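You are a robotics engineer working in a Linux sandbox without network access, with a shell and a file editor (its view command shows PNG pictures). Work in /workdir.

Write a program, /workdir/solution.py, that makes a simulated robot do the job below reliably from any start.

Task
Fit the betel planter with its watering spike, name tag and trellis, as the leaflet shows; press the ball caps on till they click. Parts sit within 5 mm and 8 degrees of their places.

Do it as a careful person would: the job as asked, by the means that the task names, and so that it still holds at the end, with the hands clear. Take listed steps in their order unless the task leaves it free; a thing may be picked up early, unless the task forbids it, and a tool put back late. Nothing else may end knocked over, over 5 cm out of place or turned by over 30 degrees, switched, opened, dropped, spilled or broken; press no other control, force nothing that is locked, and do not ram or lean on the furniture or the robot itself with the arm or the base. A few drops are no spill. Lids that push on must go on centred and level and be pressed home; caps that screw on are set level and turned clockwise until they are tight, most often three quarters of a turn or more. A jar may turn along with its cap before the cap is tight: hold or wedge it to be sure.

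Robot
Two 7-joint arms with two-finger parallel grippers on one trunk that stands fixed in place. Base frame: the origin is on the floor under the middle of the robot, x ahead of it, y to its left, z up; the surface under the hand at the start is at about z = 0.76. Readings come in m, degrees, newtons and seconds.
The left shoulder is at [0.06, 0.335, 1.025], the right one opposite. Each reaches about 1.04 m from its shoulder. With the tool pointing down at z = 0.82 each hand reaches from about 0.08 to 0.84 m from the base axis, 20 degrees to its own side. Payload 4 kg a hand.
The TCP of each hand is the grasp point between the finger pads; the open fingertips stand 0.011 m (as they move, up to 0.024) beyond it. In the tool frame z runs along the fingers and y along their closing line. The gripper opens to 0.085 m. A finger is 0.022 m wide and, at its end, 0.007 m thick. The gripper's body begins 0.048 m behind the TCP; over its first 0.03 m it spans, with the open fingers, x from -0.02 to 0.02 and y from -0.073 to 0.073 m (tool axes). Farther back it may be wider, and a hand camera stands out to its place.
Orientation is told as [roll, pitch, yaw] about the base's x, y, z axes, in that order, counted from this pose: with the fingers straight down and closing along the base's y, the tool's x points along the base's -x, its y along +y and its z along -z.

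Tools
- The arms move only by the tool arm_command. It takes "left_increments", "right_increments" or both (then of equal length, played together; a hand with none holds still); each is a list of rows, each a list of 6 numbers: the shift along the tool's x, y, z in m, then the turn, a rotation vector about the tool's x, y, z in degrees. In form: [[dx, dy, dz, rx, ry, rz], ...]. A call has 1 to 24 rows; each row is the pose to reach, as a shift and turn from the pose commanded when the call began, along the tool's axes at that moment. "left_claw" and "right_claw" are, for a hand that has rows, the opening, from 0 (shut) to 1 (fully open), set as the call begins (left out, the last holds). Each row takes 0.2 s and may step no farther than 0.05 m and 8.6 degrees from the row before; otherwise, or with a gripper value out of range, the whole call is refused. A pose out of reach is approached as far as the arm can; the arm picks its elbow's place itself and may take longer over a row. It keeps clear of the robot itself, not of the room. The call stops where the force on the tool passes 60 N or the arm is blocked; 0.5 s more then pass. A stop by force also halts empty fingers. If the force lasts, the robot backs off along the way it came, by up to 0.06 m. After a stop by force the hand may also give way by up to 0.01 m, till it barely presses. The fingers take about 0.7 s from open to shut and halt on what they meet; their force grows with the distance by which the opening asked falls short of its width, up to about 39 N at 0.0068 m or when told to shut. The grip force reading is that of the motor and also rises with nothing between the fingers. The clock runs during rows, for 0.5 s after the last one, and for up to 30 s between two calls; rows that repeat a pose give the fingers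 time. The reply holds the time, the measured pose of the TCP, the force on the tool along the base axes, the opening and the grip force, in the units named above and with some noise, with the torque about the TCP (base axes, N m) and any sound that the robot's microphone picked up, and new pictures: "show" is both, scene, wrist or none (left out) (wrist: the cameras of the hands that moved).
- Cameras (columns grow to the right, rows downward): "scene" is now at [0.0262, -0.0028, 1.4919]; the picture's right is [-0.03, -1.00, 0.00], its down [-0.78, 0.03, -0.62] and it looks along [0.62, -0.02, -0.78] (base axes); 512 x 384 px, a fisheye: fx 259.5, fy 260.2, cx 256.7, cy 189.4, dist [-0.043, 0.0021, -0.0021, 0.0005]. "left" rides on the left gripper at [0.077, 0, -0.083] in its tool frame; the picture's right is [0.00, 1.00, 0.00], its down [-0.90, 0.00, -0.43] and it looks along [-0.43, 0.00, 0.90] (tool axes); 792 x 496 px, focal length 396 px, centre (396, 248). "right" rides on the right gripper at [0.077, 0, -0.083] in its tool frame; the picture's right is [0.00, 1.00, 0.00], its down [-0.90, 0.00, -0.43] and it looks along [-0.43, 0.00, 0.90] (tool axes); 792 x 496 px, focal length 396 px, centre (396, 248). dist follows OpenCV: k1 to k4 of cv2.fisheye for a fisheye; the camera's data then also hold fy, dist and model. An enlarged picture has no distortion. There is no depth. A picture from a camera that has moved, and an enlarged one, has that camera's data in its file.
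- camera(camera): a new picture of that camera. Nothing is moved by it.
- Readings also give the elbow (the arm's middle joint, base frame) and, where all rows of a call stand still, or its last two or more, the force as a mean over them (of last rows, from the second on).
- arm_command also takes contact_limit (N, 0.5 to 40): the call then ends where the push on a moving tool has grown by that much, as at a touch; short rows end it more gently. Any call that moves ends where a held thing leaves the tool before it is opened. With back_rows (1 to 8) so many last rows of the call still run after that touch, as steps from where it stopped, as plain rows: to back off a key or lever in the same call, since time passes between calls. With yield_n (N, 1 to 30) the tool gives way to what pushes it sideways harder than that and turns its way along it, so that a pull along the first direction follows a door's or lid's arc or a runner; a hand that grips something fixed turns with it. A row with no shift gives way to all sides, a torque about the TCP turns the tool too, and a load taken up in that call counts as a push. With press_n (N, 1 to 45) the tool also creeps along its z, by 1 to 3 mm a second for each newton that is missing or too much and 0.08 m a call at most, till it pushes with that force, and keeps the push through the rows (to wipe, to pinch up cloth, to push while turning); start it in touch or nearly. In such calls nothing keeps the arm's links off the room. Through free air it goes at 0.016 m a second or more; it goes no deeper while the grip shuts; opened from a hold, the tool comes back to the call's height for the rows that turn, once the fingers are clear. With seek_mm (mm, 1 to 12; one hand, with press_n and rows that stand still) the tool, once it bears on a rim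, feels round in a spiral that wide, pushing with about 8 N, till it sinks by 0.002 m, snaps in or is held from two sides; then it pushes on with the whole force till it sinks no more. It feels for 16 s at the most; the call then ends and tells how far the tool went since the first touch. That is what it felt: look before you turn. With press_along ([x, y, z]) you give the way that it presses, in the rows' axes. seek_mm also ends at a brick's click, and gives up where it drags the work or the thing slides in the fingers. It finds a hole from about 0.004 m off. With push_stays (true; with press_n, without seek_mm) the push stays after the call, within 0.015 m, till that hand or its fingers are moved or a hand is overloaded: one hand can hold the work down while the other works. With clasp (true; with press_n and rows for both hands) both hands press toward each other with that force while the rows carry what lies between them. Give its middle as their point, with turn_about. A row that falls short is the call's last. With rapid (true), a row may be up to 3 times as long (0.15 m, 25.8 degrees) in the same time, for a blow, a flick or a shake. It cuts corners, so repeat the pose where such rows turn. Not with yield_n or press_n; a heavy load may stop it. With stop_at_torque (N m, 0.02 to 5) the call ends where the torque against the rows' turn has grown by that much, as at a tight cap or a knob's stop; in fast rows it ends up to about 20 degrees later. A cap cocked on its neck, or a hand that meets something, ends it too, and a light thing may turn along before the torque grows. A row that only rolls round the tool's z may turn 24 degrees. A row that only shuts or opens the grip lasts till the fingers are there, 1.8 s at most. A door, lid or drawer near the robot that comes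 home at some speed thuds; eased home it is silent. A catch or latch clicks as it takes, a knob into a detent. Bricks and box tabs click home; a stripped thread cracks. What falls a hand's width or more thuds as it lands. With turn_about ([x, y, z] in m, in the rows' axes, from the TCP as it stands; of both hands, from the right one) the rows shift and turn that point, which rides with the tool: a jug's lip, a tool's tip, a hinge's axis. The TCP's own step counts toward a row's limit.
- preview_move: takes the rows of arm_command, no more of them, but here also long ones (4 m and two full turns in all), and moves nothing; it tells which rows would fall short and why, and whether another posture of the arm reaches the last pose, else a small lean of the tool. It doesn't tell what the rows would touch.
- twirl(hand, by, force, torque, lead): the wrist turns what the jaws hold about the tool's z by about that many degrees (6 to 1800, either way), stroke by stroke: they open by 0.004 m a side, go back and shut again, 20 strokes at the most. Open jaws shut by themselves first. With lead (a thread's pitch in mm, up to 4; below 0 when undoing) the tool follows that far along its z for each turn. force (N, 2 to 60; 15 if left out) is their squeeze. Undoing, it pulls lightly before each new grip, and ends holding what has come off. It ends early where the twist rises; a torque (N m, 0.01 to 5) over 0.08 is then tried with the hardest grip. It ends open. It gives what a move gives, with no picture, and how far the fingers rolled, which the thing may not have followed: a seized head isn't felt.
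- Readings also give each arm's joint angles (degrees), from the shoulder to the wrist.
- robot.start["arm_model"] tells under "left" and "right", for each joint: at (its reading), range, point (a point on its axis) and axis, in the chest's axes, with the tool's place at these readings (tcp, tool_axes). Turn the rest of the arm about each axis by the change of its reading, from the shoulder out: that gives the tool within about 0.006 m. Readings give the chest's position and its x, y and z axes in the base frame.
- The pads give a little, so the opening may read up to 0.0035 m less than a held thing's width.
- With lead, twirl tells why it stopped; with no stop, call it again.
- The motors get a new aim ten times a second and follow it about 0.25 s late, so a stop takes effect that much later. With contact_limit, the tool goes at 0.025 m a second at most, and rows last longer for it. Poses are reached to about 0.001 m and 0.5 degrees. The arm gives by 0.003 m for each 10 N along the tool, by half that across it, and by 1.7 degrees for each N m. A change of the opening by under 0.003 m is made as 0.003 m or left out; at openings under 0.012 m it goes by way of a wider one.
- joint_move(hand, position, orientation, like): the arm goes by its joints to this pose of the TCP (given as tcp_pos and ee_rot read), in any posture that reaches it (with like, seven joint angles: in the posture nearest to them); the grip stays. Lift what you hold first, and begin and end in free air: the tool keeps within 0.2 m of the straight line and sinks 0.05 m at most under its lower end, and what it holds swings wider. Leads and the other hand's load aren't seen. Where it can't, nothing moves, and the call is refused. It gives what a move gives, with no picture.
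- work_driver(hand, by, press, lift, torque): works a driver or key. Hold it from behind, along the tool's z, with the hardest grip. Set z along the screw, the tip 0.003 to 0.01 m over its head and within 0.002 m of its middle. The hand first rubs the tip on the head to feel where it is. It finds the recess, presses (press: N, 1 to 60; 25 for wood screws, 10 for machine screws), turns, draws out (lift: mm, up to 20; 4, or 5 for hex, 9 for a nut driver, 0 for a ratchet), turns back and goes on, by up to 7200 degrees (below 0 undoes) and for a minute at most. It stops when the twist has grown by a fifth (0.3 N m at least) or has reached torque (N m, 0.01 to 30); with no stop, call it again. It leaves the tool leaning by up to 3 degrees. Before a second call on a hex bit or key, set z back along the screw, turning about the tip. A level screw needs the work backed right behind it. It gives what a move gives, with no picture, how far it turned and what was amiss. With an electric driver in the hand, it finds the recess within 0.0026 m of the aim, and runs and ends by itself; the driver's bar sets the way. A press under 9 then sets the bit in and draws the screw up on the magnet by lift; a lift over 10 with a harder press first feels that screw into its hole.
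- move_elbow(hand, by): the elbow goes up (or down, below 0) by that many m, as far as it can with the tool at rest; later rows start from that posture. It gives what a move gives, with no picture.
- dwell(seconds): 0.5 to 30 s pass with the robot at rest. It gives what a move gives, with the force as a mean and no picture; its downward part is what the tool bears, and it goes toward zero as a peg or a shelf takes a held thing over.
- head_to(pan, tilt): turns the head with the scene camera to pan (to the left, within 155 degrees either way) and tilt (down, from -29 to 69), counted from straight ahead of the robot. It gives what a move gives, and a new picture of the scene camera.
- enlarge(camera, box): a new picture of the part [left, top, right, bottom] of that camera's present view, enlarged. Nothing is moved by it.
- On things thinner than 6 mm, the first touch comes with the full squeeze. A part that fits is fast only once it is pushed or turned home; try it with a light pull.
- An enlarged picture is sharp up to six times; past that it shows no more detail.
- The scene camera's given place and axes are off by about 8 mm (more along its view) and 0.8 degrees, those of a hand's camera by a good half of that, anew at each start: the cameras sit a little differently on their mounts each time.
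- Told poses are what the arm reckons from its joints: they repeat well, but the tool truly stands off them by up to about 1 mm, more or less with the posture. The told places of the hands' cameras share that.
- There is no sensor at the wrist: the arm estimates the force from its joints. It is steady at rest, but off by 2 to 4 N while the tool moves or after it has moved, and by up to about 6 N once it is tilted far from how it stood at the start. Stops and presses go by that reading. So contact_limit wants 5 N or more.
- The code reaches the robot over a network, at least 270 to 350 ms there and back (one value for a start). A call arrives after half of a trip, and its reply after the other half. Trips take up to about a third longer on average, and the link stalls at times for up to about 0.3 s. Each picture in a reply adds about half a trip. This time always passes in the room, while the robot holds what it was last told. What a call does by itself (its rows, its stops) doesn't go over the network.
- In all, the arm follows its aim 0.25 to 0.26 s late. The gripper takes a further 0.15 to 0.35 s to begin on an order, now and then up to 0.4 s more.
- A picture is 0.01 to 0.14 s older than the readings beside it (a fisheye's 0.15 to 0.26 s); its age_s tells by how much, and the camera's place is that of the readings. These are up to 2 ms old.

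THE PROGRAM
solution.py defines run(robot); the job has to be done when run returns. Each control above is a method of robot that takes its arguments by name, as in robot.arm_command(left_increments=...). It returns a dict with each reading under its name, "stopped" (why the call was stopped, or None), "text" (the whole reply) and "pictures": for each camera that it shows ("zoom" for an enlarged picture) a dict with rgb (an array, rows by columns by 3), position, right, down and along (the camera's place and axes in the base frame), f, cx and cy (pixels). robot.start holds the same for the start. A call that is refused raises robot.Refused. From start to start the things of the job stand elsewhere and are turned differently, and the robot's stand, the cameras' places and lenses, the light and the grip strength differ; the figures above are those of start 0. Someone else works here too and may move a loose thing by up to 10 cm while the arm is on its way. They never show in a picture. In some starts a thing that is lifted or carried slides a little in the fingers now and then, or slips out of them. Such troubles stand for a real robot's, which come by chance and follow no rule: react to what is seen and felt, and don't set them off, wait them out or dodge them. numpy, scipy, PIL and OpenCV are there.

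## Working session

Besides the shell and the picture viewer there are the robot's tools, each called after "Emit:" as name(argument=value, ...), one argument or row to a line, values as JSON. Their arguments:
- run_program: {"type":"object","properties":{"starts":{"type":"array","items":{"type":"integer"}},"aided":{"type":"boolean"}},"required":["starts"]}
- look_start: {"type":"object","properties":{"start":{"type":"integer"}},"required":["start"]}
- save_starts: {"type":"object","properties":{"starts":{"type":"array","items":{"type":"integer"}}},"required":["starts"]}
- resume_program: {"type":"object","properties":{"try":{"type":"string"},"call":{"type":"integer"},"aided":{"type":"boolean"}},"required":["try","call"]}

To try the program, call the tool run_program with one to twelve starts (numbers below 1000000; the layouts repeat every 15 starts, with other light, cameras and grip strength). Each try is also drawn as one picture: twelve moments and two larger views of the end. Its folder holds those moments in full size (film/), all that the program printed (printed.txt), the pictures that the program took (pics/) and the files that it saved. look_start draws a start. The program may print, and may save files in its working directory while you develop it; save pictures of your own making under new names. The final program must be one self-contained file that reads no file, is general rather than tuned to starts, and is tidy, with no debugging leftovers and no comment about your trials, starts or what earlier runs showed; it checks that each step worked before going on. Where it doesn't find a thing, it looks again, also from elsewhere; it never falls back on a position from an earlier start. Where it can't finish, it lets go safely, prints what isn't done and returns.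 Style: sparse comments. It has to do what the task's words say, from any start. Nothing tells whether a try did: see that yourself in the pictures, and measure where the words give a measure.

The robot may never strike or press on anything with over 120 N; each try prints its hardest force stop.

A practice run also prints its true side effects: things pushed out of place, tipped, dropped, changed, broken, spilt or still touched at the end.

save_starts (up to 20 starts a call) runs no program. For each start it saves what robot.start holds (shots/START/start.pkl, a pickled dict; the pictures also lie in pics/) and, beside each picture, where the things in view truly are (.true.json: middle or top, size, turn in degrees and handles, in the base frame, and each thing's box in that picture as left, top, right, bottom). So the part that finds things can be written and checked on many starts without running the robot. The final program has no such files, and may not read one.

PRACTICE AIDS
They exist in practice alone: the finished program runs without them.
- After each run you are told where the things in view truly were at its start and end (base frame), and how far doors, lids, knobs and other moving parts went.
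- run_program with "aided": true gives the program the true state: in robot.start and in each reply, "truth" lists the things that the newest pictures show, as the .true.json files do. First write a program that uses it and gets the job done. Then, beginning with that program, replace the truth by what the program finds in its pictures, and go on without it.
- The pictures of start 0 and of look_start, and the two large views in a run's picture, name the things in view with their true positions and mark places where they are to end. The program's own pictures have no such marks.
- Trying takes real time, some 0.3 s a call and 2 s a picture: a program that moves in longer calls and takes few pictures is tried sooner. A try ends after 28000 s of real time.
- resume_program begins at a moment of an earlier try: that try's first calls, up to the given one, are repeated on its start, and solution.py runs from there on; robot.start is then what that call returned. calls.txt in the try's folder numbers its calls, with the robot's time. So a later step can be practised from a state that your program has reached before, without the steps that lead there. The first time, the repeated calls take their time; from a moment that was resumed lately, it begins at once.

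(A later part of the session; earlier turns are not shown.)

```bash
cd /workdir && cat src/a_geometry.py src/b_shapes.py
```

```text
"""Fits the betel planter with its spike, tag and trellis, guided by the two hand cameras."""
import collections
import contextlib
import functools
import itertools

import cv2
import numpy as np
from scipy.optimize import least_squares
from scipy.sparse.csgraph import dijkstra
from scipy.spatial.transform import Rotation

MM = 0.001
DEG = np.pi / 180
EX, EY, UP = np.eye(3)
FINGERS_DOWN = np.diag([-1.0, 1.0, -1.0])


class Failed(Exception):
    """A step that did not work out."""


class Lost(Failed):
    """A part that is nowhere to be seen."""


class NoWay(Failed):
    """A place that the arm cannot get to."""


# ---------------------------------------------------------------- geometry

def norm(v):
    return np.sqrt(np.einsum('...i,...i', v, v))


def cross(a, b):
    return a[..., [1, 2, 0]] * b[..., [2, 0, 1]] - a[..., [2, 0, 1]] * b[..., [1, 2, 0]]


def unit(v):
    v = np.asarray(v, float)
    return v / np.maximum(norm(v), 1e-12)[..., None]


def turn(vector):
    return Rotation.from_rotvec(vector).as_matrix()


def rotvec(R):
    return Rotation.from_matrix(R).as_rotvec()


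def frame(p=(0, 0, 0), R=np.eye(3)):
    T = np.eye(4)
    T[:3, :3], T[:3, 3] = R, p
    return T


def spin(degrees, axis=UP):
    return frame(R=turn(axis * degrees * DEG))


def offset(x=0.0, y=0.0, z=0.0):
    return frame(np.array([x, y, z]) * MM)


def inv(T):
    return frame(-T[:3, :3].T @ T[:3, 3], T[:3, :3].T)


def apply(T, P):
    return np.asarray(P, float) @ T[:3, :3].T + T[:3, 3]


def shifted(T, d):
    T = np.array(T)
    T[..., :3, 3] += d
    return T


def angle(A, B):
    return norm(rotvec(A[:3, :3].T @ B[:3, :3])) / DEG


def hand_pose(p, heading, tilt):
    """Fingers down, then swung up by tilt toward heading; above zero tilt the camera is on top."""
    return frame(p) @ spin(heading + 180) @ spin(tilt, EY) @ frame(R=FINGERS_DOWN)


# ---------------------------------------------------------------- the things

GREEN, BAMBOO, YELLOW, CLAY, WOOD, HOLE, OTHER = range(7)


class Shape:
    """Upright frusta, each (colour, z0, z1, size at z0, size at z1, x, y) in mm.

    A size is a radius or the half sides of a rectangle. An opening is a thin piece of colour HOLE.
    """

    def __init__(self, *pieces):
        pieces = [p + (0, 0)[len(p) - 5:] for p in pieces]
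        self.colour = np.array([p[0] for p in pieces])
        self.round = np.array([np.isscalar(p[3]) for p in pieces])
        self.z = np.array([p[1:3] for p in pieces]) * MM
        self.size = np.array([[np.broadcast_to(s, 2) for s in p[3:5]] for p in pieces]) * MM
        self.xy = np.array([p[5:] for p in pieces]) * MM
        self.slope = (self.size[:, 1] - self.size[:, 0]) / np.diff(self.z)
        self.corners, self.faces = (np.array(a) for a in zip(*map(self._polytope, range(len(pieces)))))
        points = self.corners.reshape(-1, 3)
        self.centre = (points.min(0) + points.max(0)) / 2
        self.radius = norm(points - self.centre).max()

    def _polytope(self, i):
        a = np.arange(24) * 15 * DEG if self.round[i] else np.repeat(np.arange(4), 6) * 90 * DEG
        out = np.c_[np.cos(a), np.sin(a)]
        rim = out if self.round[i] else out + out[:, ::-1] * [-1, 1]
        corners = np.vstack([np.c_[self.xy[i] + rim * s, np.full(24, z)] for s, z in zip(self.size[i], self.z[i])])
        slope = out ** 2 @ self.slope[i]
        sides = np.c_[out, -slope, out @ self.xy[i] + out ** 2 @ self.size[i, 0] - slope * self.z[i, 0]]
        faces = np.vstack([sides, [0, 0, -1, -self.z[i, 0]], [0, 0, 1, self.z[i, 1]]])
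        return corners, faces / norm(faces[:, :3])[:, None]

    def distance(self, P):
        z = P[:, 2, None]
        size = self.size[:, 0] + self.slope * (np.clip(z, *self.z.T) - self.z[:, 0])[..., None]
        d = np.abs(P[:, None, :2] - self.xy)
        d = np.array([np.where(self.round, norm(d), d[..., 0]) - size[..., 0],
                      np.where(self.round, -1.0, d[..., 1] - size[..., 1]),
                      np.maximum(self.z[:, 0] - z, z - self.z[:, 1])])
        return (np.sqrt((np.maximum(d, 0) ** 2).sum(0)) + np.minimum(d.max(0), 0)).min(1)

    def cast(self, eye, rays, shrink):
        """Distance along each ray to the first piece, and its colour."""
        room = (self.faces[..., 3] - self.faces[..., :3] @ eye).astype('f4')[..., None] - shrink.astype('f4')
        rate = self.faces[..., :3].astype('f4') @ rays.T.astype('f4') + np.float32(1e-12)
        t = room / rate
        enter, leave = (t * (rate < 0)).max(1), np.where(rate > 0, t, np.inf).min(1)
        enter[enter >= leave] = np.inf
        return enter.min(0), self.colour[enter.argmin(0)]

    @functools.cache
    def samples(self, step):
        """Points and tangents on the rims and corners, and the (piece, height) of points for round pieces' limbs."""
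        def shares(length, least, most):
            n = int(np.clip(length / step, least, most))
            return (np.arange(n) + 0.5) / n

        points, tangents, limbs = [], [], []
        for i, corners in enumerate(self.corners):
            if self.round[i]:
                limbs += [(i, s * np.ptp(self.z[i])) for s in shares(np.ptp(self.z[i]), 1, 24)]
                for r, z in zip(self.size[i, :, 0], self.z[i]):
                    a = 2 * np.pi * shares(2 * np.pi * r, 8, 48)
                    points.append(np.c_[self.xy[i] + r * np.c_[np.cos(a), np.sin(a)], np.full(len(a), z)])
                    tangents.append(np.c_[-np.sin(a), np.cos(a), 0 * a])
            else:
                low, high = corners[::6].reshape(2, 4, 3)
                for a, b in zip([*low, *high, *low], [*np.roll(low, 1, 0), *np.roll(high, 1, 0), *high]):
                    points.append(a + np.outer(shares(norm(b - a), 1, 24), b - a))
                    tangents.append(np.tile(unit(b - a), (len(points[-1]), 1)))
        return np.vstack(points), np.vstack(tangents), np.array(limbs).reshape(-1, 2)

    def edges(self, eye, step):
        points, tangents, limbs = self.samples(step)
        i, height = np.tile(limbs[:, 0].astype(int), 2), np.tile(limbs[:, 1], 2)
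        r, slope, to_eye = self.size[i, 0, 0], self.slope[i, 0], eye[:2] - self.xy[i]
        ratio = (r + slope * (eye[2] - self.z[i, 0])) / np.maximum(norm(to_eye), 1e-9)
        a = np.arctan2(to_eye[:, 1], to_eye[:, 0]) + np.arccos(ratio.clip(-1, 1)) * np.repeat([1, -1], len(limbs))
        out, seen = np.c_[np.cos(a), np.sin(a)], np.abs(ratio) < 1
        return (np.vstack([points, np.c_[self.xy[i] + out * (r + slope * height)[:, None], self.z[i, 0] + height][seen]]),
                np.vstack([tangents, unit(np.c_[out * slope[:, None], np.ones(len(i))])[seen]]))


def rod(colour, z0, z1, size, x=0, y=0):
    return colour, z0, z1, size, size, x, y


def hole(z, size, x=0, y=0):
    return rod(HOLE, z - 0.05, z + 0.05, size, x, y)


def pin(z0, z1, x=0):
    return rod(GREEN, z0, z1 - 2, 4.5, x), (GREEN, z1 - 2, z1, 4.5, 3.5, x, 0)


PARTS = {'rung': 2, 'long cane': 2, 'short cane': 2, 'tag': 1, 'spike': 1, 'cap': 2}
SOCKET, SLOT, PEGS = (-36, -30), (34, -34), (-75, 75)
STAND_PEGS = (-85, 60), (0, 60), (-85, -30), (0, -30)
SHAPES = {
    'planter': Shape(
        (CLAY, 0, 74, (96, 51), (103, 57)), rod(OTHER, 74, 75, (98, 52)),
        *(rod(CLAY, 74, 82, (105, 4), 0, y) for y in (-56, 56)), *(rod(CLAY, 74, 82, (3.5, 52), x) for x in (-101.5, 101.5)),
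        *(piece for x in PEGS for piece in (rod(GREEN, 75, 90, 9, x), *pin(90, 115, x))),
        rod(GREEN, 75, 80, 12.6, *SOCKET), hole(80, 8.6, *SOCKET),
        rod(GREEN, 75, 80.5, (9.5, 5.5), *SLOT), hole(80.5, (6.5, 2.5), *SLOT)),
    'plant': Shape(
        rod(OTHER, 75, 100, 4, 2, 22), rod(OTHER, 100, 152, (30, 12), -10, 14), rod(OTHER, 104, 168, (9, 7), 29, 13),
        (OTHER, 152, 168, (26, 10.5), (20, 9), -4, 16), rod(OTHER, 168, 176, (22, 7.5), 7, 17),
        rod(OTHER, 176, 183, (16, 6), 4, 18.5), rod(OTHER, 183, 188, (6, 3), -1, 19)),
    'rack': Shape(
        rod(OTHER, 0, 8, (150, 110)), *(rod(WOOD, 8, 18, (4, 55), x, -40) for x in (-50, 50)),
        rod(WOOD, 8, 45, 14.7, -60, 65), hole(45, 8.7, -60, 65), rod(WOOD, 8, 38, (12.5, 8.3), 60, 65)),
    'stand': Shape(rod(OTHER, 0, 8, (150, 110)), *(rod(OTHER, 8, 30, 4.5, *xy) for xy in STAND_PEGS)),
    'leaflet': Shape(rod(OTHER, 0, 320, (30, 230), 25)),
    'clutter': Shape(rod(OTHER, 0, 230, (150, 800), 150)),
    'unknown': Shape(rod(OTHER, 0, 210, (400, 800), 400)),
    'spike': Shape((CLAY, 0, 11.5, 3.8, 7.8), rod(CLAY, 11.5, 32, 7.8), (CLAY, 32, 44, 7.8, 18), rod(CLAY, 44, 68, 18),
                   hole(68, 14.8)),
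    'tag': Shape((YELLOW, 0, 8, (1.5, 1.8), (6, 1.8)), rod(YELLOW, 8, 52, (6, 1.8)), rod(YELLOW, 52, 78, (22.8, 1.8))),
    'long cane': Shape(rod(BAMBOO, 0, 110, 8.5), *pin(110, 143)),
    'short cane': Shape(rod(BAMBOO, 0, 70, 8.5), *pin(70, 89)),
    'rung': Shape(rod(BAMBOO, 0, 8, (95, 11)), *(hole(z, 5.4, x) for z in (0, 8) for x in PEGS)),
    'cap': Shape(rod(GREEN, 0, 12, 8.5), (GREEN, 12, 16, 8.5, 11.3), rod(GREEN, 16, 25.5, 11.3),
                 (GREEN, 25.5, 31, 11.3, 4.5), hole(0, 5.2)),
}

# Per kind: its main colour, and the ways it can rest as (roll, tilt, the yaws to try).
LOOKS = {
    'planter': (CLAY, [(0, 0, range(0, 360, 8))]),
    'rack': (WOOD, [(0, 0, range(0, 360, 6))]),
    'spike': (CLAY, [(0, 0, [0]), (0, 73, range(0, 360, 20)), (0, 180, [0])]),
    'tag': (YELLOW, [(0, 0, range(0, 180, 12)), (90, 0, range(0, 360, 15))]),
    'long cane': (BAMBOO, [(0, 0, [0]), (0, 90, range(0, 360, 8))]),
    'short cane': (BAMBOO, [(0, 0, [0]), (0, 90, range(0, 360, 12))]),
    'rung': (BAMBOO, [(0, 0, range(0, 180, 6))]),
    'cap': (GREEN, [(0, 0, [0]), (0, 96, range(0, 360, 30)), (0, 80, []), (0, 141, range(0, 360, 45)), (0, 180, [0])]),
}


@functools.cache
def resting_axes(roll, tilt, yaw):
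    return Rotation.from_euler('xyz', [roll, tilt, yaw], degrees=True).as_matrix()


def turns(kind):
    """The turns about its own upright axis that leave a part as it is."""
    return np.array([spin(a) for a in range(0, 360, 15 if SHAPES[kind].round.all() else 180)])


class Thing:
    def __init__(self, kind, pose):
        self.kind, self.shape, self.pose, self.sure, self.close_ups = kind, SHAPES[kind], pose, True, []

    @property
    def centre(self):
        return apply(self.pose, self.shape.centre)

    @property
    def surface(self):
        return apply(self.pose, self.shape.edges(EX, 8 * MM)[0])

    def turn_by(self, vector, pivot):
        self.pose = frame(pivot, turn(vector)) @ frame(-pivot) @ self.pose

    def settled(self):
        """Copies of it in each of the resting attitudes that it is near."""
        pose, copies = self.pose, []
        if self.shape.round.all():
            pose = pose @ spin(np.arctan2(-pose[2, 1], -pose[2, 0]) / DEG)
        for roll, tilt, _ in LOOKS[self.kind][1]:
            up = pose[:3, :3] @ resting_axes(roll, tilt, 0)[2]
            if up[2] > np.cos(25 * DEG):
                copies.append(Thing(self.kind, self.pose))
                copies[-1].turn_by(cross(up, UP), self.centre)
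        return copies


def cast(things, eye, rays, shrink):
    depth, colour = np.full(len(rays), np.inf), np.full(len(rays), OTHER)
    for thing in things:
        to = thing.centre - eye
        near = np.flatnonzero(to @ to - np.maximum(rays @ to, 0) ** 2 < thing.shape.radius ** 2)
        if len(near):
            R = thing.pose[:3, :3]
            t, c = thing.shape.cast((eye - thing.pose[:3, 3]) @ R, rays[near] @ R, shrink[near])
            first = t < depth[near]
            depth[near[first]], colour[near[first]] = t[first], c[first]
    return depth, colour


def clearance(P, radius, things, table):
    """The free room round each ball; beyond 4 cm it is not told exactly."""
    room = P[..., 2] - table
    for thing in things:
        near = norm(P - thing.centre) - radius < thing.shape.radius + 0.04
        if near.any():
            room[near] = np.minimum(room[near], thing.shape.distance(apply(inv(thing.pose), P[near])))
    return room - radius


def finger_reach(gap):
    """How far the fingertips stand beyond the TCP."""
    return (np.sqrt(57.5 ** 2 - (gap / MM / 2 - 5.7) ** 2) - 33) * MM


def finger_balls(gap):
    """Both fingers and their linkage as balls (x, y, z, radius) in the tool frame."""
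    y, z, swing = gap / MM / 2, finger_reach(gap) / MM, 0.68 - 0.8 * gap / 0.085
    heel, knuckle = np.array([y + 25.5, z - 51]), np.array([30.6 + 31.7 * np.cos(swing), 31.7 * np.sin(swing) - 83.5])
    pivot, root = np.array([y + 7.5, z - 44.5]), np.array([13.2, -77.5])
    balls = [(x, y + 3.5, z - back, 3.5) for x in (-8, -2.7, 2.7, 8) for back in (3, 9, 15, 21, 27, 33)]
    balls += [(x, y + out, z - back, r) for x in (-6, 6)
              for out, back, r in ((8, 15.5, 5), (8, 22, 5), (10, 33, 7), (17, 43, 8))]
    balls += [(x, *(heel + (knuckle - heel) * s), 9) for x in (-6, 6) for s in (0, 0.33, 0.67, 1)]
    balls += [(x, *(pivot + (root - pivot) * s), 7) for x in (-12, 0, 12) for s in (0, 0.3, 0.6)]
    balls = np.array(balls) * MM
    return np.vstack([balls, balls * [1, -1, 1, 1]])


def hand_balls(*gaps):
    """The fingers at these openings, the palm, the wrist, and the camera with its housing."""
    body = ([(0, y, -85, 24) for y in (-35, 35)] + [(0, 0, -100, 38), (0, 0, -125, 42)]
            + [(0, 0, -z, 50) for z in (165, 210, 255)] + [(-42, 0, -z, 28) for z in (92, 122)]
            + [(80, y, -85, 29) for y in (-8, 8)] + [(50, 0, -105, 22)] + [(56, y, -140, 35) for y in (-24, 24)])
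    return np.vstack([*map(finger_balls, gaps), np.array(body) * MM])
```

```bash
cd /workdir && cat src/d_arm.py src/z_dev.py dev/offline.py dev/build.py
```

```text
# ---------------------------------------------------------------- the arms

FULLY_OPEN = 0.085


def ways(poses, backs, ups):
    """For each pose: itself drawn back along the tool by each of backs, then raised by each of ups."""
    return np.stack([poses @ offset(z=-b / MM) for b in backs] + [shifted(poses, UP * u) for u in ups], 1)


class Hold:
    """A part between the pads: grip is its pose in the hand as last seen, anchor as it was known best."""

    def __init__(self, kind, grip, width):
        self.kind, self.grip, self.anchor, self.width = kind, grip, grip, width

    def part(self, hand):
        return Thing(self.kind, hand @ self.grip)


class Chain:
    """One arm's joints, evaluated for many postures at once."""

    SEEDS = np.radians([[0, 30, -30, 85, 10, 65, roll] for roll in (-110, 0, 110)]
                       + [[0, 50, -30, 90, 30, -50, roll] for roll in (-90, 90)]
                       + [[0, 60, -70, 90, *wrist, roll] for wrist in ((100, 60), (-80, -60)) for roll in (-90, 90)])

    def __init__(self, start, name):
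        model, chest = start['arm_model'][name], frame(start['chest position'], np.array(start['chest axes']).T)
        self.side = 1 if name == 'left' else -1
        self.at, (self.low, self.high) = np.radians(model['at']), np.radians(model['range']).T
        self.point, self.axis = apply(chest, model['point']), unit(np.array(model['axis']) @ chest[:3, :3].T)
        self.tool = chest @ frame(model['tcp'], Rotation.from_matrix(np.array(model['tool_axes']).T).as_matrix())
        self.wrist = apply(inv(self.tool), self.point[5])
        self.span = norm(self.point[3] - self.point[1]) + norm(self.point[5] - self.point[3])
        self.skew = cross(np.eye(3)[None], self.axis[:, None])

    def forward(self, q):
        """The tool's poses, and each joint's point and axis."""
        R, t, points, axes = np.tile(np.eye(3), (len(q), 1, 1)), np.zeros((len(q), 3)), [], []
        for a, point, axis, K in zip((q - self.at).T[..., None, None], self.point, self.axis, self.skew):
            points.append(R @ point + t)
            axes.append(R @ axis)
            R = R @ (np.eye(3) + np.sin(a) * K + (1 - np.cos(a)) * (K @ K))
            t = points[-1] - R @ point
        T = np.tile(np.eye(4), (len(q), 1, 1))
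        T[:, :3, :3], T[:, :3, 3] = R, t
        return T @ self.tool, np.stack(points, 1), np.stack(axes, 1)

    def solve(self, goals, q, steps, comfort=0.0):
        """Postures for the goals from q on, and their degrees to spare (below zero if out of reach).

        With comfort, the spare joint is used to keep off the joints' ends and the elbow up.
        """
        for i in range(steps + 1):
            T, P, A = self.forward(q)
            e = np.c_[goals[:, :3, 3] - T[:, :3, 3], 0.3 * rotvec(goals[:, :3, :3] @ T[:, :3, :3].swapaxes(1, 2))]
            spare = np.minimum(q - self.low, self.high - q)
            if i == steps:
                spare[:, 3] = np.minimum(spare[:, 3], q[:, 3] - 0.3)
                return q, np.where(norm(e) < MM, spare.min(1) / DEG, -90)
            J = np.concatenate([cross(A, T[:, None, :3, 3] - P), 0.3 * A], 2).swapaxes(1, 2)
            weighted = np.clip(spare / 0.15, 0.03, 1)[..., None] * J.swapaxes(1, 2)
            inverse = weighted @ np.linalg.inv(J @ weighted + 3e-4 * np.eye(6))
            dq = inverse @ (e / np.maximum(norm(e) / 0.15, 1)[:, None])[..., None]
            if comfort and i < steps - 4:
                wish = np.exp((self.low - q) / 0.3) - np.exp((q - self.high) / 0.3)
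                wish[:, :3] += cross(A[:, :3], P[:, 3:4] - P[:, :3]) @ [0, 0.3 * self.side, 0.6]
                dq += comfort * (np.eye(7) - inverse @ J) @ wish[..., None]
            q = np.clip(q + dq[..., 0].clip(-0.5, 0.5), self.low, self.high)

    def within_reach(self, goals):
        return norm(goals[..., :3, :3] @ self.wrist + goals[..., :3, 3] - self.point[1]) < self.span

    def easiest(self, goals):
        n = len(self.SEEDS)
        q, spare = self.solve(np.repeat(goals, n, 0), np.tile(self.SEEDS, (len(goals), 1)), 26, 0.4)
        strain = np.abs(q - self.SEEDS[1]) @ [2, 2, 2, 0, 5, 2, 1] - np.minimum(spare, 22)
        return q.reshape(-1, n, 7)[np.arange(len(goals)), strain.reshape(-1, n).argmin(1)]


class Arm:
    def __init__(self, robot, name, world):
        self.robot, self.name, self.world, self.reply = robot, name, world, robot.start
        self.chain, self.aim = Chain(robot.start, name), self.pose
        self.camera = Camera(robot.start['pictures'][name], self.pose)
        self.hold, self.sounds = None, ''

    @property
    def pose(self):
        R = Rotation.from_euler('xyz', self.reply[self.name + '_ee_rot'], degrees=True).as_matrix()
        return frame(self.reply[self.name + '_tcp_pos'], R @ FINGERS_DOWN)

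    @property
    def q(self):
        return np.radians(self.reply[self.name + '_joint angles'])

    @property
    def gap(self):
        return float(np.clip(self.reply[self.name + '_finger_gap'], 0, FULLY_OPEN))

    def view_from(self, hand, picture=None):
        view = View(self.camera, hand, self.gap, picture)
        if self.hold:
            view.held = [self.hold.part(hand)]
        return view

    def call(self, control, **arguments):
        reply = getattr(self.robot, control)(**arguments)
        self.sounds += ''.join(line for line in reply['text'].splitlines() if 'heard' in line)
        return reply

    def command(self, rows, **options):
        self.reply = self.call('arm_command', **{self.name + '_increments': rows}, **options)

    def look(self):
        picture = self.call('camera', camera=self.name)['pictures'][self.name]
        return self.view_from(told_pose(picture) @ inv(self.camera.on_hand), picture)

    def jaws(self, gap):
        self.command([[0] * 6], **{self.name + '_claw': float(min(gap / FULLY_OPEN, 1))})

    def press_down(self, force):
        self.command([[0] * 6] * 7, press_n=force, press_along=(-self.pose[2, :3]).tolist())
        self.aim = self.pose
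        return self.reply['stopped']

    def line(self, *goals, step=0.03, **options):
        """Straight moves through the goals; returns why they were stopped, if they were."""
        poses = []
        for a, b in zip((self.aim, *goals), goals):
            n = 1 + int(max(norm(b[:3, 3] - a[:3, 3]) / step, angle(a, b) / 5))
            turned = rotvec(a[:3, :3].T @ b[:3, :3])
            poses += [frame(a[:3, 3] + s * (b - a)[:3, 3], a[:3, :3] @ turn(s * turned)) for s in np.arange(1, n + 1) / n]
        for i in range(0, len(poses), 24):
            moves = inv(self.aim) @ np.array(poses[i:i + 24])
            self.command(np.c_[moves[:, :3, 3], rotvec(moves[:, :3, :3]) / DEG].tolist(), **options)
            self.aim = poses[i:i + 24][-1]
            stopped = self.reply['stopped'] or ('out of reach' in self.reply['text'] and 'out of reach')
            if stopped:
                log('stopped', stopped[:60], (self.pose - self.aim)[:3, 3] / MM, self.reply[self.name + '_force'])  #dev
                self.aim = self.pose
                return stopped
        return None

    def move(self, *goals, **options):
        stopped = self.line(*goals, **options)
        if stopped:
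            raise Failed(f'the {self.name} arm was stopped: {stopped}')

    @property
    def balls(self):
        load = [self.hold.part(np.eye(4)).surface] if self.hold else []
        return np.vstack([hand_balls(self.gap), *(np.c_[P, np.full(len(P), MM)] for P in load)])

    def forearm_room(self, q):
        joints = self.chain.forward(q)[1]
        P = joints[:, 3:4] + (joints[:, 5:6] - joints[:, 3:4]) * np.linspace(0, 1, 6)[:, None]
        return clearance(P, 0.06, self.world.things, self.world.table).min(1)

    def postures(self, ways, room):
        """Cost and joint angles for working along each way: a row of nearby poses with that much room."""
        cost, q = np.full(len(ways), np.inf), np.zeros((len(ways), 7))
        free, n = np.flatnonzero((room > 0.8 * MM) & self.chain.within_reach(ways).all(1)), ways.shape[1]
        if len(free):
            q[free] = self.chain.easiest(ways[free, 0])
            along, spare = self.chain.solve(ways[free].reshape(-1, 4, 4), np.repeat(q[free], n, 0), 10, 0.2)
            spare = np.where(self.forearm_room(along) > 0.01, spare, -90).reshape(-1, n).min(1)
            cost[free] = np.where(spare > 3, (np.maximum(30 - spare, 0) / 18) ** 2
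                                  + (np.maximum(10 - room[free] / MM, 0) / 7) ** 2, np.inf)
        return cost, q

    def posture(self, goal, near):
        return self.chain.solve(goal[None], near[None], 12, 0.2)[0][0]

    def hops(self, a, b, stride):
        """Postures from a to b, so close together that the tool goes nearly straight between them."""
        start, middle, end = self.chain.forward(np.linspace(a, b, 3))[0][:, :3, 3]
        bulge = norm(middle - (start + end) / 2)
        return np.linspace(a, b, 2 + int(max(np.abs(b - a).max() / (stride * DEG), np.sqrt(bulge / 0.02))))[1:]

    def travel(self, goal, q):
        """Goes by the joints to the pose goal in posture q, by a way that touches nothing."""
        for margin, stride in ((0.025, 70), (0.014, 30), (0.006, 15)):
            corners = self.route(q, margin)
            if corners is None:
                continue
            way = np.vstack([self.hops(a, b, stride) for a, b in zip(corners, corners[1:])])
            log('travel', self.name, round(margin / MM), len(corners) - 1, len(way), ((q - self.q) / DEG).round(), (q / DEG).round())  #dev
            try:
                for pose, posture in zip([*self.chain.forward(way)[0][:-1], goal], way):
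                    self.hop(pose, posture)
                return
            except self.robot.Refused:
                log('REFUSED', (self.q / DEG).round(), (posture / DEG).round())  #dev
                if np.abs(q - self.q).max() < 20 * DEG:
                    return self.move(goal)
        raise NoWay(f'the {self.name} arm has no free way')

    def hop(self, goal, q):
        orientation = Rotation.from_matrix(goal[:3, :3] @ FINGERS_DOWN).as_euler('xyz', degrees=True)
        self.reply = self.call('joint_move', hand=self.name, position=goal[:3, 3].tolist(),
                               orientation=orientation.tolist(), like=(q / DEG).tolist())
        self.aim = self.pose if self.reply['stopped'] else goal
        if np.abs(self.q - q).max() > 12 * DEG: log('POSTURE OFF', ((self.q - q) / DEG).round(), (q / DEG).round())  #dev
        if self.reply['stopped']:
            raise Failed(f'the {self.name} arm was stopped: {self.reply["stopped"]}')

    def route(self, goal, margin):
        """The postures at the corners of the shortest way to the posture goal that keeps this margin, if any."""
        ends, balls = np.array([self.q, goal]), self.balls

        def room(q):
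            T = self.chain.forward(q)[0]
            return np.minimum(self.world.room(T, balls), self.forearm_room(q)), T[:, :3, 3]

        def free(a, b):
            free_room, places = room(np.linspace(a, b, 3 + int(np.abs(b - a).max() / (1.5 * DEG))))
            needed = np.minimum(end_room - 2 * MM + 0.2 * norm(places[:, None] - end_places), margin).min(1)
            over_table = not self.hold or places[:, 0].min() > min(end_places[:, 0].min(), 0.5) - 0.08
            return over_table and (free_room > needed).all()

        end_room, end_places = room(ends)
        if free(*ends):
            return ends
        lifts = [(x, 0, z) for z in (0, 0.05, 0.1, 0.17, 0.25, 0.33) for x in (0, -0.09, -0.2)]
        mids = np.repeat(np.vstack([np.linspace(*ends, 4), self.chain.SEEDS[:3]]), len(lifts), 0)
        goals = shifted(self.chain.forward(mids)[0], np.tile(lifts, (7, 1)))
        backed = ways(self.chain.forward(ends)[0], (0.05, 0.1, 0.16), ()).reshape(-1, 4, 4)
        vias, spare = self.chain.solve(np.vstack([goals, backed]), np.vstack([mids, np.repeat(ends, 3, 0)]), 12, 0.2)
        via_room, places = room(vias)
        nodes = np.vstack([ends, vias[(spare > 0) & (via_room > 0.01) & (places[:, 0] > 0.25)]])
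        length = np.abs(nodes[:, None] - nodes).max(2) + 0.2 * norm(nodes[:, None] - nodes) + 0.2
        is_free = functools.cache(lambda a, b: free(nodes[a], nodes[b]))
        while True:
            total, after = dijkstra(length, indices=1, return_predecessors=True)
            if np.isinf(total[0]) or is_free.cache_info().currsize > 400:
                return None
            path = [0]
            while path[-1] != 1:
                path.append(after[path[-1]])
            blocked = next((leg for leg in zip(path, path[1:]) if not is_free(*sorted(leg))), None)
            if blocked is None:
                return nodes[path]
            length[blocked] = length[blocked[::-1]] = np.inf

    def visit(self, goals, penalty=0.0):
        """Travels to the best of the poses that it can get to; False if there is none."""
        goals = np.array(goals)
        cost, q = self.postures(goals[:, None], self.world.room(goals, self.balls) - 0.012)
        cost += penalty + 0.2 * np.abs(q - self.q).max(1)
        for i in np.argsort(cost)[:3]:
            if np.isfinite(cost[i]):
                with contextlib.suppress(NoWay):
                    self.travel(goals[i], q[i])
                    return True
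        return False




import time as _time, pickle as _pickle, os as _os
np.set_printoptions(precision=2, suppress=True, linewidth=200)
_LOG = {'t': 0, 'n': 0, 'f': None, 'pic': {}, 'shots': 0, 'start': _time.time()}


def log(*a):
    if _LOG['f'] is None:
        _LOG['f'] = open('log.txt', 'w')
    a = [round(float(x), 2) if isinstance(x, (float, np.floating)) else x for x in a]
    print(f"[{_LOG['n']:3d} {_LOG['t']:5.0f}s]", *a, file=_LOG['f'], flush=True)


def shot(view, things, others, name, **extra):
    _LOG['shots'] += 1
    c = view.camera
    with open('shots.pkl', 'ab') as f:
        _pickle.dump(dict(**extra, name=name, call=_LOG['n'], pic=view.serial, hand=view.hand, on_hand=c.on_hand, mount=c.mount, white=c.white,
                          f=view.f, middle=view.middle, fingers=view.fingers, things=[(t.kind, t.pose) for t in things],
                          held=[(t.kind, t.pose) for t in view.held if t not in things],
                          others=[(t.kind, t.pose) for t in others if t not in things]), f)


_look = Arm.look


def _logged_look(self):
    view = _look(self)
    n = _LOG['pic'][self.name] = _LOG['pic'].get(self.name, 0) + 1
    view.serial = (self.name, n)
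    shot(view, [], self.world.solids, 'look')
    return view


Arm.look = _logged_look


class Logged:
    def __init__(self, robot):
        self.robot, self.start, self.Refused, self.time, self.truth = robot, robot.start, robot.Refused, 0, {}

    def __getattr__(self, name):
        def call(**kw):
            _LOG['n'] += 1
            r = getattr(self.robot, name)(**kw)
            self.time = _LOG['t'] = r.get('time', _LOG['t'])
            for line in r.get('text', '').split('\n'):
                if 'heard' in line:
                    log('  ', line)
            if r.get('truth'):
                with open('truth.pkl', 'ab') as f:
                    _pickle.dump((_LOG['n'], r['truth']), f)
            with open('calls.pkl', 'ab') as f:
                _pickle.dump((_LOG['n'], name, {k: v for k, v in kw.items() if 'increments' not in k}, {k: v for k, v in r.items() if k not in ('pictures', 'truth')}), f)
            return r
        return call
import os,json,warnings; warnings.simplefilter('ignore')
exec(open('/workdir/dev/load.py').read())
class Mock:
    class Refused(Exception): pass
    def __init__(s,n): s.start=pickle.load(open(f'/workdir/shots/{n}/start.pkl','rb'))
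def setq(arm,q):
    T=arm.chain.forward(q[None])[0][0]; arm.reply=dict(arm.reply); arm.reply[arm.name+'_joint angles']=list(q/DEG); arm.reply[arm.name+'_tcp_pos']=T[:3,3]
    arm.reply[arm.name+'_ee_rot']=Rotation.from_matrix(T[:3,:3]@FINGERS_DOWN).as_euler('xyz',degrees=True); arm.aim=T
Arm.hop=lambda s,goal,q:setq(s,q)
def _line(s,*goals,**k):
    for g in goals: setq(s,s.posture(g,s.q))
Arm.line=_line
def _jaws(s,g): s.reply=dict(s.reply); s.reply[s.name+'_finger_gap']=g
Arm.jaws=_jaws
def build(n):
    truth={}
    for f in glob.glob(f'/workdir/shots/{n}/pics/*.true.json'):
        for t in json.load(open(f))['things']: truth[(t['name'],tuple(t['centre']))]=t
    if os.path.exists(f'/workdir/runs/014_start{n}/log.pkl'):
        for r in pickle.load(open(f'/workdir/runs/014_start{n}/log.pkl','rb')):
            for t in r['truth']:
                if not any(k[0]==t['name'] and norm(np.array(k[1])-t['centre'])<.02 for k in truth): truth[(t['name'],tuple(t['centre']))]=t
    truth=list(truth.values()); job=Job(Mock(n)); w=job.world
    for t in true_things(truth):
        if t.kind in PARTS: w.loose.append(t)
        else: w.fixed[t.kind]=t
    w.gone=lambda *a:False; w.find=lambda *a:[]; w.take_stock([])
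    p=w.fixed['planter'].pose[:3,3]
    w.keep_out={'leaflet':Thing('leaflet',frame(p+0.18*EX)@spin(30,EY)),'clutter':Thing('clutter',frame((max(p[0]+.3,.95),0,.76)))}
    for a in job.arms: setq(a,np.radians([-58,1,-13,95,1,78,-10]))
    planter=w.fixed['planter']
    far_first = sorted(PEGS, key=lambda x: -x * planter.pose[0, 0])
    lower = [Seat('long cane', 25, (planter, (x, 0, 115))) for x in far_first]
    joints = [(seat.part, (0, 0, 143)) for seat in lower]
    upper = [Seat('short cane', 25, joint) for joint in joints]
    tips = [(seat.part, (0, 0, 89)) for seat in upper]
    job.seats = [Seat('spike', 35, (planter, (*SOCKET, 80))), Seat('tag', 40.5, (planter, (*SLOT, 80.5))),*lower, Seat('rung', 33, *joints), *upper, Seat('rung', 19, *tips),*(Seat('cap', 11, tip) for tip in tips)]
    return job
def sim(job,seat):
    w=job.world; t0=time.time(); msg=''
    for attempt in range(3):
        parts=sorted([p for p in w.loose if p.kind==seat.kind],key=lambda p:norm(p.centre-seat.pose[:3,3])); target=seat
        plan=next(filter(None,(job.plan(p,seat) for p in parts)),None)
        if not plan:
            plan,target=next(((pl,l) for p in parts for l in job.laybys(p.kind,p.centre) if (pl:=job.plan(p,l))),(None,None))
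            if not plan: return msg+'NO PLAN'
        _,arm,part,part.pose,hand,width,q=plan
        msg+=f"{arm.name[0]}{'W' if width>.04 else ''} c{plan.cost:.1f} t{np.arctan2(hand[0,2]+hand[1,2],-hand[2,2])/DEG:.0f}"
        job.use(arm); arm.jaws(width+OPEN_TO_TAKE); above=part.pose@hand@offset(z=-100)
        S=job.sights([(part,(part.pose@hand@offset(z=12))[:3,3])],above,arm.posture(above,q)); arm.travel(*S[0]); msg+=f' s{len(S)}'
        w.loose.remove(part); arm.jaws(width); arm.line(above,part.pose@hand); arm.hold=Hold(part.kind,inv(hand),width); arm.line(shifted(arm.aim,UP*LIFT))
        pl=job.easiest_placing(target)
        if not pl: return msg+' NO PLACING'
        hover=shifted(target.poses[pl[0]]@hand,UP*(target.depth+.018))
        if target is seat:
            S=job.sights([(t,e) for (t,_),e in zip(seat.mouths,seat.entries)],hover,arm.posture(hover,pl.q)); arm.travel(*S[0]); msg+=f'{len(S)}'
        else: arm.travel(hover,arm.posture(hover,pl.q))
        msg+=f' h{pl.shy/MM:.0f}' if pl.shy>2*MM else ''; arm.line(hover,shifted(target.poses[pl[0]]@hand,UP*pl.shy)); arm.hold=None; arm.jaws(width+OPEN_TO_LEAVE); arm.line(arm.aim@offset(z=-50))
        if target is seat: break
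        part.pose=target.poses[pl[0]]; part=min(part.settled(),key=lambda c:norm(c.pose[2,:3]-part.pose[2,:3])); w.loose.append(part); msg+=f' LAID t{np.arccos(part.pose[2,2])/DEG:.0f} '
    seat.part.pose=seat.pose; w.mounted.append(seat.part)
    if seat.kind=='cap':
        global log
        out=[]; log=lambda *a: out.append(a) if a[0]=='PRESS' else None
        a,touch,q=job.pressing(seat); job.use(a); a.jaws(0); hover=shifted(touch,.04*UP); S=job.sights([(seat.part,seat.part.centre)],hover,a.posture(hover,q)); a.travel(*S[0]); a.line(hover)
        msg+=f' P{out[0][1][0]}{len(S)}'; log=lambda *a:None
    return msg+f' {time.time()-t0:.0f}s'
if __name__=='__main__':
  for n in map(int,sys.argv[1:]):
    job=build(n); pl=job.world.fixed['planter'].pose; out=[]
    for seat in job.seats:
        try: out.append(seat.kind[:5]+':'+sim(job,seat))
        except Failed as f: out.append(seat.kind[:5]+':FAILED '+str(f)); job.arm.hold=None; job.world.mounted.append(seat.part)
    print(n,pl[:2,3],round(np.arctan2(pl[1,0],pl[0,0])/DEG),' | '.join(out),flush=True)
import glob,sys,re
final=len(sys.argv)>1
src=''.join(open(f).read() for f in sorted(glob.glob('/workdir/src/[a-y]_*.py' if final else '/workdir/src/*.py')))
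if final: src=''.join(l for l in src.splitlines(True) if not l.rstrip().endswith('#dev'))
compile(src,'solution.py','exec')
open('/workdir/solution.py','w').write(src); print(len(src.splitlines()),'lines')
```

```bash
cd /workdir && cat src/c_vision.py
```

```text
# ---------------------------------------------------------------- vision

# Per colour: hue, its tolerance, and the saturations between which it becomes certain.
COLOURS = np.array([(133, 24, 0.15, 0.3), (39.5, 5.5, 0.18, 0.33), (47.5, 5.5, 0.2, 0.35),
                    (14, 6, 0.22, 0.42), (31, 5, 0.18, 0.33)], 'f4')


def likeness(hsv, colour):
    hue, width, pale, sure = np.moveaxis(COLOURS[colour], -1, 0)
    off = np.square((hsv[..., 0] - hue) / width)
    return ((hsv[..., 1] - pale) / (sure - pale)).clip(0, 1) * (hsv[..., 2] / 12 - 1).clip(0, 1) / (1 + off * off * off)


def told_pose(picture):
    axes = np.stack([picture['right'], picture['down'], picture['along']], 1)
    return frame(picture['position'], Rotation.from_matrix(axes).as_matrix())


class Camera:
    """A hand camera: its told place on the hand, its error on the mount and its colour cast."""

    def __init__(self, picture, hand):
        self.on_hand, self.mount, self.white = inv(hand) @ told_pose(picture), np.eye(4), np.ones(3, 'f4')
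        self.lens = {key: picture[key] for key in ('rgb', 'f', 'cx', 'cy')}


class View:
    """A hand camera's picture, or without one, what it would see from that pose of the hand."""

    def __init__(self, camera, hand, gap, picture=None):
        lens = picture or camera.lens
        self.camera, self.hand, self.rgb, self.f = camera, hand, np.asarray(lens['rgb']), lens['f']
        self.middle, self.size = np.array([lens['cx'], lens['cy']]) - 0.5, np.array(self.rgb.shape[1::-1])
        balls = finger_balls(gap)
        self.fingers, self.held = np.c_[apply(hand, balls[:, :3]), balls[:, 3]], []

    @property
    def pose(self):
        return self.hand @ self.camera.on_hand @ self.camera.mount

    @property
    def eye(self):
        return self.pose[:3, 3]

    def image(self):
        image = self.rgb.astype('f4') / self.camera.white
        # In bright light the warm colours lose their red first.
        burnt = (self.rgb[..., 0] > 249) & (image[..., 2] < 0.75 * image[..., 1])
        image[..., 0] = np.maximum(image[..., 0], 1.15 * image[..., 1] * burnt)
        return cv2.GaussianBlur(image, (0, 0), 0.7)

    def project(self, P):
        pose = self.pose
        c = (P - pose[:3, 3]) @ pose[:3, :3]
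        return self.middle + self.f * c[..., :2] / np.maximum(c[..., 2:], MM)

    def rays(self, pixels):
        pose = self.pose
        return (pixels - self.middle) / self.f @ pose[:3, :2].T + pose[:3, 2]

    def hit(self, pixels, z):
        """Where the pixels' rays meet the level z."""
        rays, eye = self.rays(pixels), self.eye
        return eye + rays * ((z - eye[2]) / np.minimum(rays[..., 2], -1e-3))[..., None]

    def shows(self, P):
        eye, pixels = self.eye, self.project(P)
        to = self.fingers[:, :3] - eye
        along = unit(P - eye) @ to.T
        hidden = (along ** 2 > norm(to) ** 2 - self.fingers[:, 3] ** 2) & (along < norm(P - eye)[:, None])
        return ((pixels > 3) & (pixels < self.size - 4)).all(1) & ~hidden.any(1)

    def paint(self, thing, scale):
        """The thing's pieces as (colour, polygon), farthest first."""
        shape = thing.shape
        order = np.argsort(-np.abs(shape.z.mean(1) - apply(inv(thing.pose), self.eye)[2]))
        corners = (self.project(apply(thing.pose, shape.corners)).clip(-2000, 3000) + 0.5) * scale - 0.5
        return [(int(shape.colour[i]), cv2.convexHull(corners[i].round().astype('i4'))[:, 0])
                for i in order if shape.colour[i] != HOLE]

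    def outline(self, thing, others, only=None):
        """The thing's visible edges: points, directions across them, and the colours behind and ahead."""
        eye = self.eye
        pixel = norm(thing.centre - eye) / self.f
        P, tangent = thing.shape.edges(apply(inv(thing.pose), eye), round(3 * pixel / MM + 0.5) * MM)
        P = apply(thing.pose, P)
        across = cross(tangent @ thing.pose[:3, :3].T, unit(P - eye))
        keep = self.shows(P) & (norm(across) > 0.15)
        P, across = P[keep], unit(across[keep])
        beside = across * max(1.2 * pixel, 0.5 * MM)
        world = [thing] + [other for other in others + self.held if other is not thing]
        depth, colours = cast(world, eye, unit(np.vstack([P, P - beside, P + beside]) - eye),
                              np.repeat([0.2 * MM, 0, 0], len(P)))
        colours = colours.reshape(3, -1)[1:].T
        own = np.isin(colours, only or thing.shape.colour) & (colours < HOLE)
        keep = (depth[:len(P)] > norm(P - eye) - 0.5 * MM) & (colours[:, 0] != colours[:, 1]) & own.any(1)
        return P[keep], across[keep], colours[keep]

    def edge_evidence(self, P, across, colours, reach):
        """Offsets across each edge, and at each of them its sharpness and the expected change of colour."""
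        pixels = self.project(P)
        step = (self.project(P + across * MM) - pixels) / MM
        offsets = np.maximum(0.5 / norm(step), reach / 20)[:, None] * np.arange(-24, 25)
        at = (pixels[:, None] + offsets[..., None] * step[:, None]).astype('f4')
        strip = cv2.remap(self.image, at, None, cv2.INTER_LINEAR, borderMode=cv2.BORDER_REPLICATE)
        hsv, colours = cv2.cvtColor(strip, cv2.COLOR_RGB2HSV), colours.T[..., None]
        behind, ahead = likeness(hsv, np.minimum(colours, WOOD)) * (colours < HOLE)
        darker = np.log((hsv[:, :-8, 2] + 3) / (hsv[:, 8:, 2] + 3)) * ((colours[1] == HOLE) * 1.5 - (colours[0] == HOLE) * 1.5)
        own = np.maximum(behind[:, :-8], ahead[:, 8:])
        change = np.max([behind[:, :-8] - behind[:, 8:], ahead[:, 8:] - ahead[:, :-8], own * darker], 0).clip(0, 1)
        slope = norm(strip[:, 5:-3] - strip[:, 3:-5]) * own * (0.15 + change)
        return offsets[:, 4:-4], slope / (slope.max(1, keepdims=True) + 6), change


def fit(thing, views, others, slack, reach=5 * MM, only=None, pivot=None):
    """Moves the thing onto its edges in the views; slack is its freedom in mm and degrees, in the frame pivot if given.

    Returns the share of its outline that the pictures bear out.
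    """
    slack, moved = np.repeat([MM, DEG], 3) * slack, np.zeros(6)
    for span in (reach, reach * 0.5, reach * 0.25):
        about = frame(thing.centre) if pivot is None else pivot
        axes, centre, rows, seeing = about[:3, :3], about[:3, 3], [], []
        for view in views:
            P, across, colours = view.outline(thing, others, only)
            if len(P):
                seeing.append(view)
                rows.append((np.c_[across @ axes, cross(P - centre, across) @ axes], norm(P - view.eye) / view.f,
                             *view.edge_evidence(P, across, colours, span)))
        if sum(len(r[0]) for r in rows) < 10:
            return 0.0
        J, pixel, offsets, evidence, change = (np.concatenate(a) for a in zip(*rows))
        views, step, each, noise = seeing, np.zeros(6), np.arange(len(J)), 0.6 * pixel + 0.3 * MM
        for width in span * np.array([1, 0.7, 0.5, 0.35, 0.25]):
            width = np.maximum(width, noise)
            off = (offsets - (J @ step)[:, None]) / width[:, None]
            best = (evidence * np.exp(-off ** 2 / 2)).argmax(1).clip(1, offsets.shape[1] - 2)
            a, b, c = (evidence[each, best + k] for k in (-1, 0, 1))
            peak = ((a - c) / np.minimum(2 * (a - 2 * b + c), -1e-6)).clip(-1, 1)
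            found = offsets[each, best] + peak * (offsets[:, 1] - offsets[:, 0])
            weight = b / (1 + ((found - J @ step) / width) ** 2) ** 2 / noise ** 2
            step = np.linalg.solve(J.T * weight @ J + np.diag(slack ** -2), J.T * weight @ found - moved / slack ** 2)
        moved += step
        thing.turn_by(axes @ step[3:], centre)
        thing.pose = shifted(thing.pose, axes @ step[:3])
    borne_out = np.minimum(2 * change[each, best], 1) * np.exp(-((found - J @ step) / noise) ** 2 / 2)
    return borne_out.sum() / (len(J) + 10)


def refine(thing, views, others):
    """Fits a loose thing, at rest if that suits the views as well as leaning does; returns the support."""
    lean = 0.1 if thing.kind in ('planter', 'rack') else 8
    for reach in (5 * MM, 3 * MM):
        support = fit(thing, views, others, (3, 3, 2, lean, lean, 5), reach)
    options = [(fit(copy, views, others, (3, 3, 2, 0.02, 0.02, 5), 3 * MM), copy.pose) for copy in thing.settled()]
    support, thing.pose = max([*options, (support - 0.05, thing.pose)], key=lambda option: option[0])
    return support


def guesses(kind, view, others, levels, within):
    """Scored resting poses that match the colours which the other things leave unexplained."""
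    shape, (main, rests) = SHAPES[kind], LOOKS[kind]
    scale = min(1.0, max(view.eye[2] - levels[0], 0.05) / view.f / (0.8 * MM + shape.radius / 45))
    hsv = cv2.cvtColor(cv2.resize(view.image, None, fx=scale, fy=scale, interpolation=cv2.INTER_AREA), cv2.COLOR_RGB2HSV)
    like = {colour: likeness(hsv, colour) for colour in set(shape.colour) - {HOLE, OTHER}}
    explained = np.zeros(hsv.shape[:2], 'u1')
    for other in others:
        if main in other.shape.colour:
            for colour, polygon in view.paint(other, scale):
                if colour == main:
                    cv2.fillConvexPoly(explained, polygon, 1)
    like[main][cv2.dilate(explained, np.ones((3, 3))) > 0] *= 0.4
    _, _, stats, middles = cv2.connectedComponentsWithStats((like[main] > 0.55).astype('u1'))
    pixels, found = (middles + 0.5) / scale - 0.5, []
    least = 300 if kind == 'planter' else 15
    blobs = [b for b in 1 + np.argsort(-stats[1:, 4]) if stats[b, 4] > least and within(view.hit(pixels[b], levels[0]))]
    for blob, level, (roll, tilt, yaws) in itertools.product(blobs[:6], levels, rests):
        z = level - ((shape.corners - shape.centre) @ resting_axes(roll, tilt, 0)[2]).min()
        spot, scored = view.hit(pixels[blob], z), []
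        for R in (resting_axes(roll, tilt, yaw) for yaw in yaws):
            score, shift = match(view.paint(Thing(kind, frame(spot - R @ shape.centre, R)), scale), like, stats[blob])
            scored.append((score, frame(view.hit(pixels[blob] + shift / scale, z) - R @ shape.centre, R)))
        found += [s for i, s in enumerate(scored) if s[0] >= max(0.15, scored[i - 1][0], scored[(i + 1) % len(scored)][0])]
    return found


def match(polygons, like, blob):
    """Slides painted polygons over a blob; returns the best score and its shift."""
    points = np.vstack([p for _, p in polygons])
    corner, size = points.min(0) - 3, np.ptp(points, axis=0) + 7
    if size.max() > 400:
        return 0.0, np.zeros(2)
    stencil = np.full(size[::-1], OTHER, 'u1')
    for colour, polygon in polygons:
        cv2.fillConvexPoly(stencil, polygon - corner, colour)
    play = np.minimum(np.abs(blob[2:4] - size) // 2 + size // 6 + 2, 60)
    window, score = tuple(int(n) for n in size + 2 * play), 0
    for colour, seen in like.items():
        inside = (stencil == colour).astype('f4')
        seen = cv2.warpAffine(seen, np.c_[np.eye(2), play - corner], window, flags=cv2.INTER_NEAREST)
        score = score + cv2.matchTemplate(seen, 2 * inside - 0.7 * cv2.dilate(inside, np.ones((7, 7))), cv2.TM_CCORR)
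    _, best, _, at = cv2.minMaxLoc(score)
    return best / 1.3 / max((stencil != OTHER).sum(), 1), at - play


def can_lie(thing, others, table):
    """False for a thing that floats, or is sunk in the table or in a part."""
    P, parts = thing.surface, [other for other in others if other.kind in PARTS]
    return (P[:, 2].min() > table - 8 * MM and clearance(P, 0, others, table).min() < 13 * MM
            and (thing.kind not in PARTS or clearance(P, 0, parts, 0).min() > -3 * MM))


def find(kind, views, others, table, levels, count, within):
    """Up to count things of this kind that the views show besides the others, the surest first."""
    downward = [view for view in views if view.pose[2, 2] < -0.87] or views
    poses = sorted((g for view in downward for g in guesses(kind, view, others, levels, within)), key=lambda g: -g[0])
    lean, tried, fitted = 0.1 if kind in ('planter', 'rack') else 8, [], []
    for _, pose in poses:
        thing = Thing(kind, pose)
        if len(tried) >= 6 + 6 * count or any(
                norm(thing.centre - t.centre) < 8 * MM and angle(pose, t.pose) < 25 for t in tried):
            continue
        tried.append(Thing(kind, pose))
        support = fit(thing, views, others, (10, 10, 6, lean, lean, 10), reach=9 * MM)
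        if support > 0.25:
            support = refine(thing, views, others)
        if support > 0.4 and can_lie(thing, others, table):
            fitted.append((support, thing))
    things = []
    for support, thing in sorted(fitted, key=lambda f: -f[0]):
        if len(things) < count and clearance(thing.centre[None], 0, things, 0)[0] > 4 * MM:
            things.append(thing)
            thing.sure = support > 0.6
            thing.support = support  #dev
    find.debug = fitted  #dev
    return things


def white_balance(views):
    pixels = np.vstack([view.rgb[::4, ::4].reshape(-1, 3) for view in views]).astype('f4')
    pixels = pixels[(pixels.max(1) < 245) & (pixels.min(1) > 50)]
    return np.median(pixels / pixels[:, 1:2], 0)


def common_marks(views):
    """For each two views, the pixels at which they show the same spots."""
    sift, found, pairs = cv2.SIFT_create(1500, contrastThreshold=0.02), [], []
    for view in views:
        keys, marks = sift.detectAndCompute(cv2.cvtColor(view.rgb, cv2.COLOR_RGB2GRAY), None)
        if len(keys) > 20:
            found.append((view, np.array([k.pt for k in keys]) - 0.25, marks))
    for (a, pixels_a, marks_a), (b, pixels_b, marks_b) in itertools.combinations(found, 2):
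        matches = np.array([(m.queryIdx, m.trainIdx) for m, n in cv2.BFMatcher().knnMatch(marks_a, marks_b, k=2)
                            if m.distance < 0.8 * n.distance], int).reshape(-1, 2)
        pairs.append((a, pixels_a[matches[:, 0]], b, pixels_b[matches[:, 1]]))
    return pairs


def calibrate(cameras, pairs, table):
    """Fits the cameras' mounts and the table's height so that the cloth's pattern agrees in all views."""
    flat = []
    for a, u, b, v in pairs:
        close = np.flatnonzero(norm(a.hit(u, table) - b.hit(v, table)) < 0.03)
        if len(close) >= 15:
            close = close[::1 + len(close) // 80]
            flat.append((a, u[close], b, v[close]))

    def misfit(x):
        for camera, error in zip(cameras, x[1:].reshape(-1, 6)):
            camera.mount = frame(error[:3] * MM, turn(error[3:] * 0.1 * DEG))
        z = table + x[0] * MM
        return np.concatenate([(a.hit(u, z) - b.hit(v, z))[:, :2].ravel() / MM for a, u, b, v in flat] + [x / 20])

    x = np.zeros(1 + 6 * len(cameras))
    for scale in (4, 1, 0.5):
        x = least_squares(misfit, x, loss='cauchy', f_scale=scale, max_nfev=15).x
    log('calibration', x, np.median(np.abs(misfit(x))), len(flat))  #dev
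    if np.median(np.abs(misfit(x))) > 2 or len(flat) < 6:
        raise Failed('the cameras do not agree on the table')
    return table + x[0] * MM


def leaflet_pose(pairs, table, behind):
    """The plane through most of the raised marks beyond x = behind; None if there is none."""
    points = []
    for a, u, b, v in pairs:
        ray_a, ray_b, base = unit(a.rays(u)), unit(b.rays(v)), b.eye - a.eye
        n = cross(ray_a, ray_b)
        P = a.eye + ray_a * ((cross(base, ray_b) * n).sum(1) / (norm(n) ** 2 + 1e-9))[:, None]
        points.append(P[(np.abs(unit(n) @ base) < 2 * MM) & (norm(n) > 0.12) & (P[:, 2] > table + 0.02)
                        & (P[:, 2] < table + 0.3) & (P[:, 0] > behind) & (P[:, 0] < behind + 0.4)])
    P = np.vstack(points)
    best = P[:0], None
    for yaw, tilt in itertools.product(range(-30, 31, 2), range(0, 46, 3)):
        R = resting_axes(0, tilt, yaw)
        close = np.abs((P @ R[:, 0])[:, None] - P[::3] @ R[:, 0]) < 5 * MM
        if close.size and close.sum(0).max() > len(best[0]):
            best = P[close[:, close.sum(0).argmax()]], R
    P, R = best
    if len(P) < 30:
        return None
    middle = R @ np.percentile(P @ R, [3, 97], axis=0).mean(0)
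    return frame(middle + R[:, 2] * (table - middle[2]) / R[2, 2], R)
```

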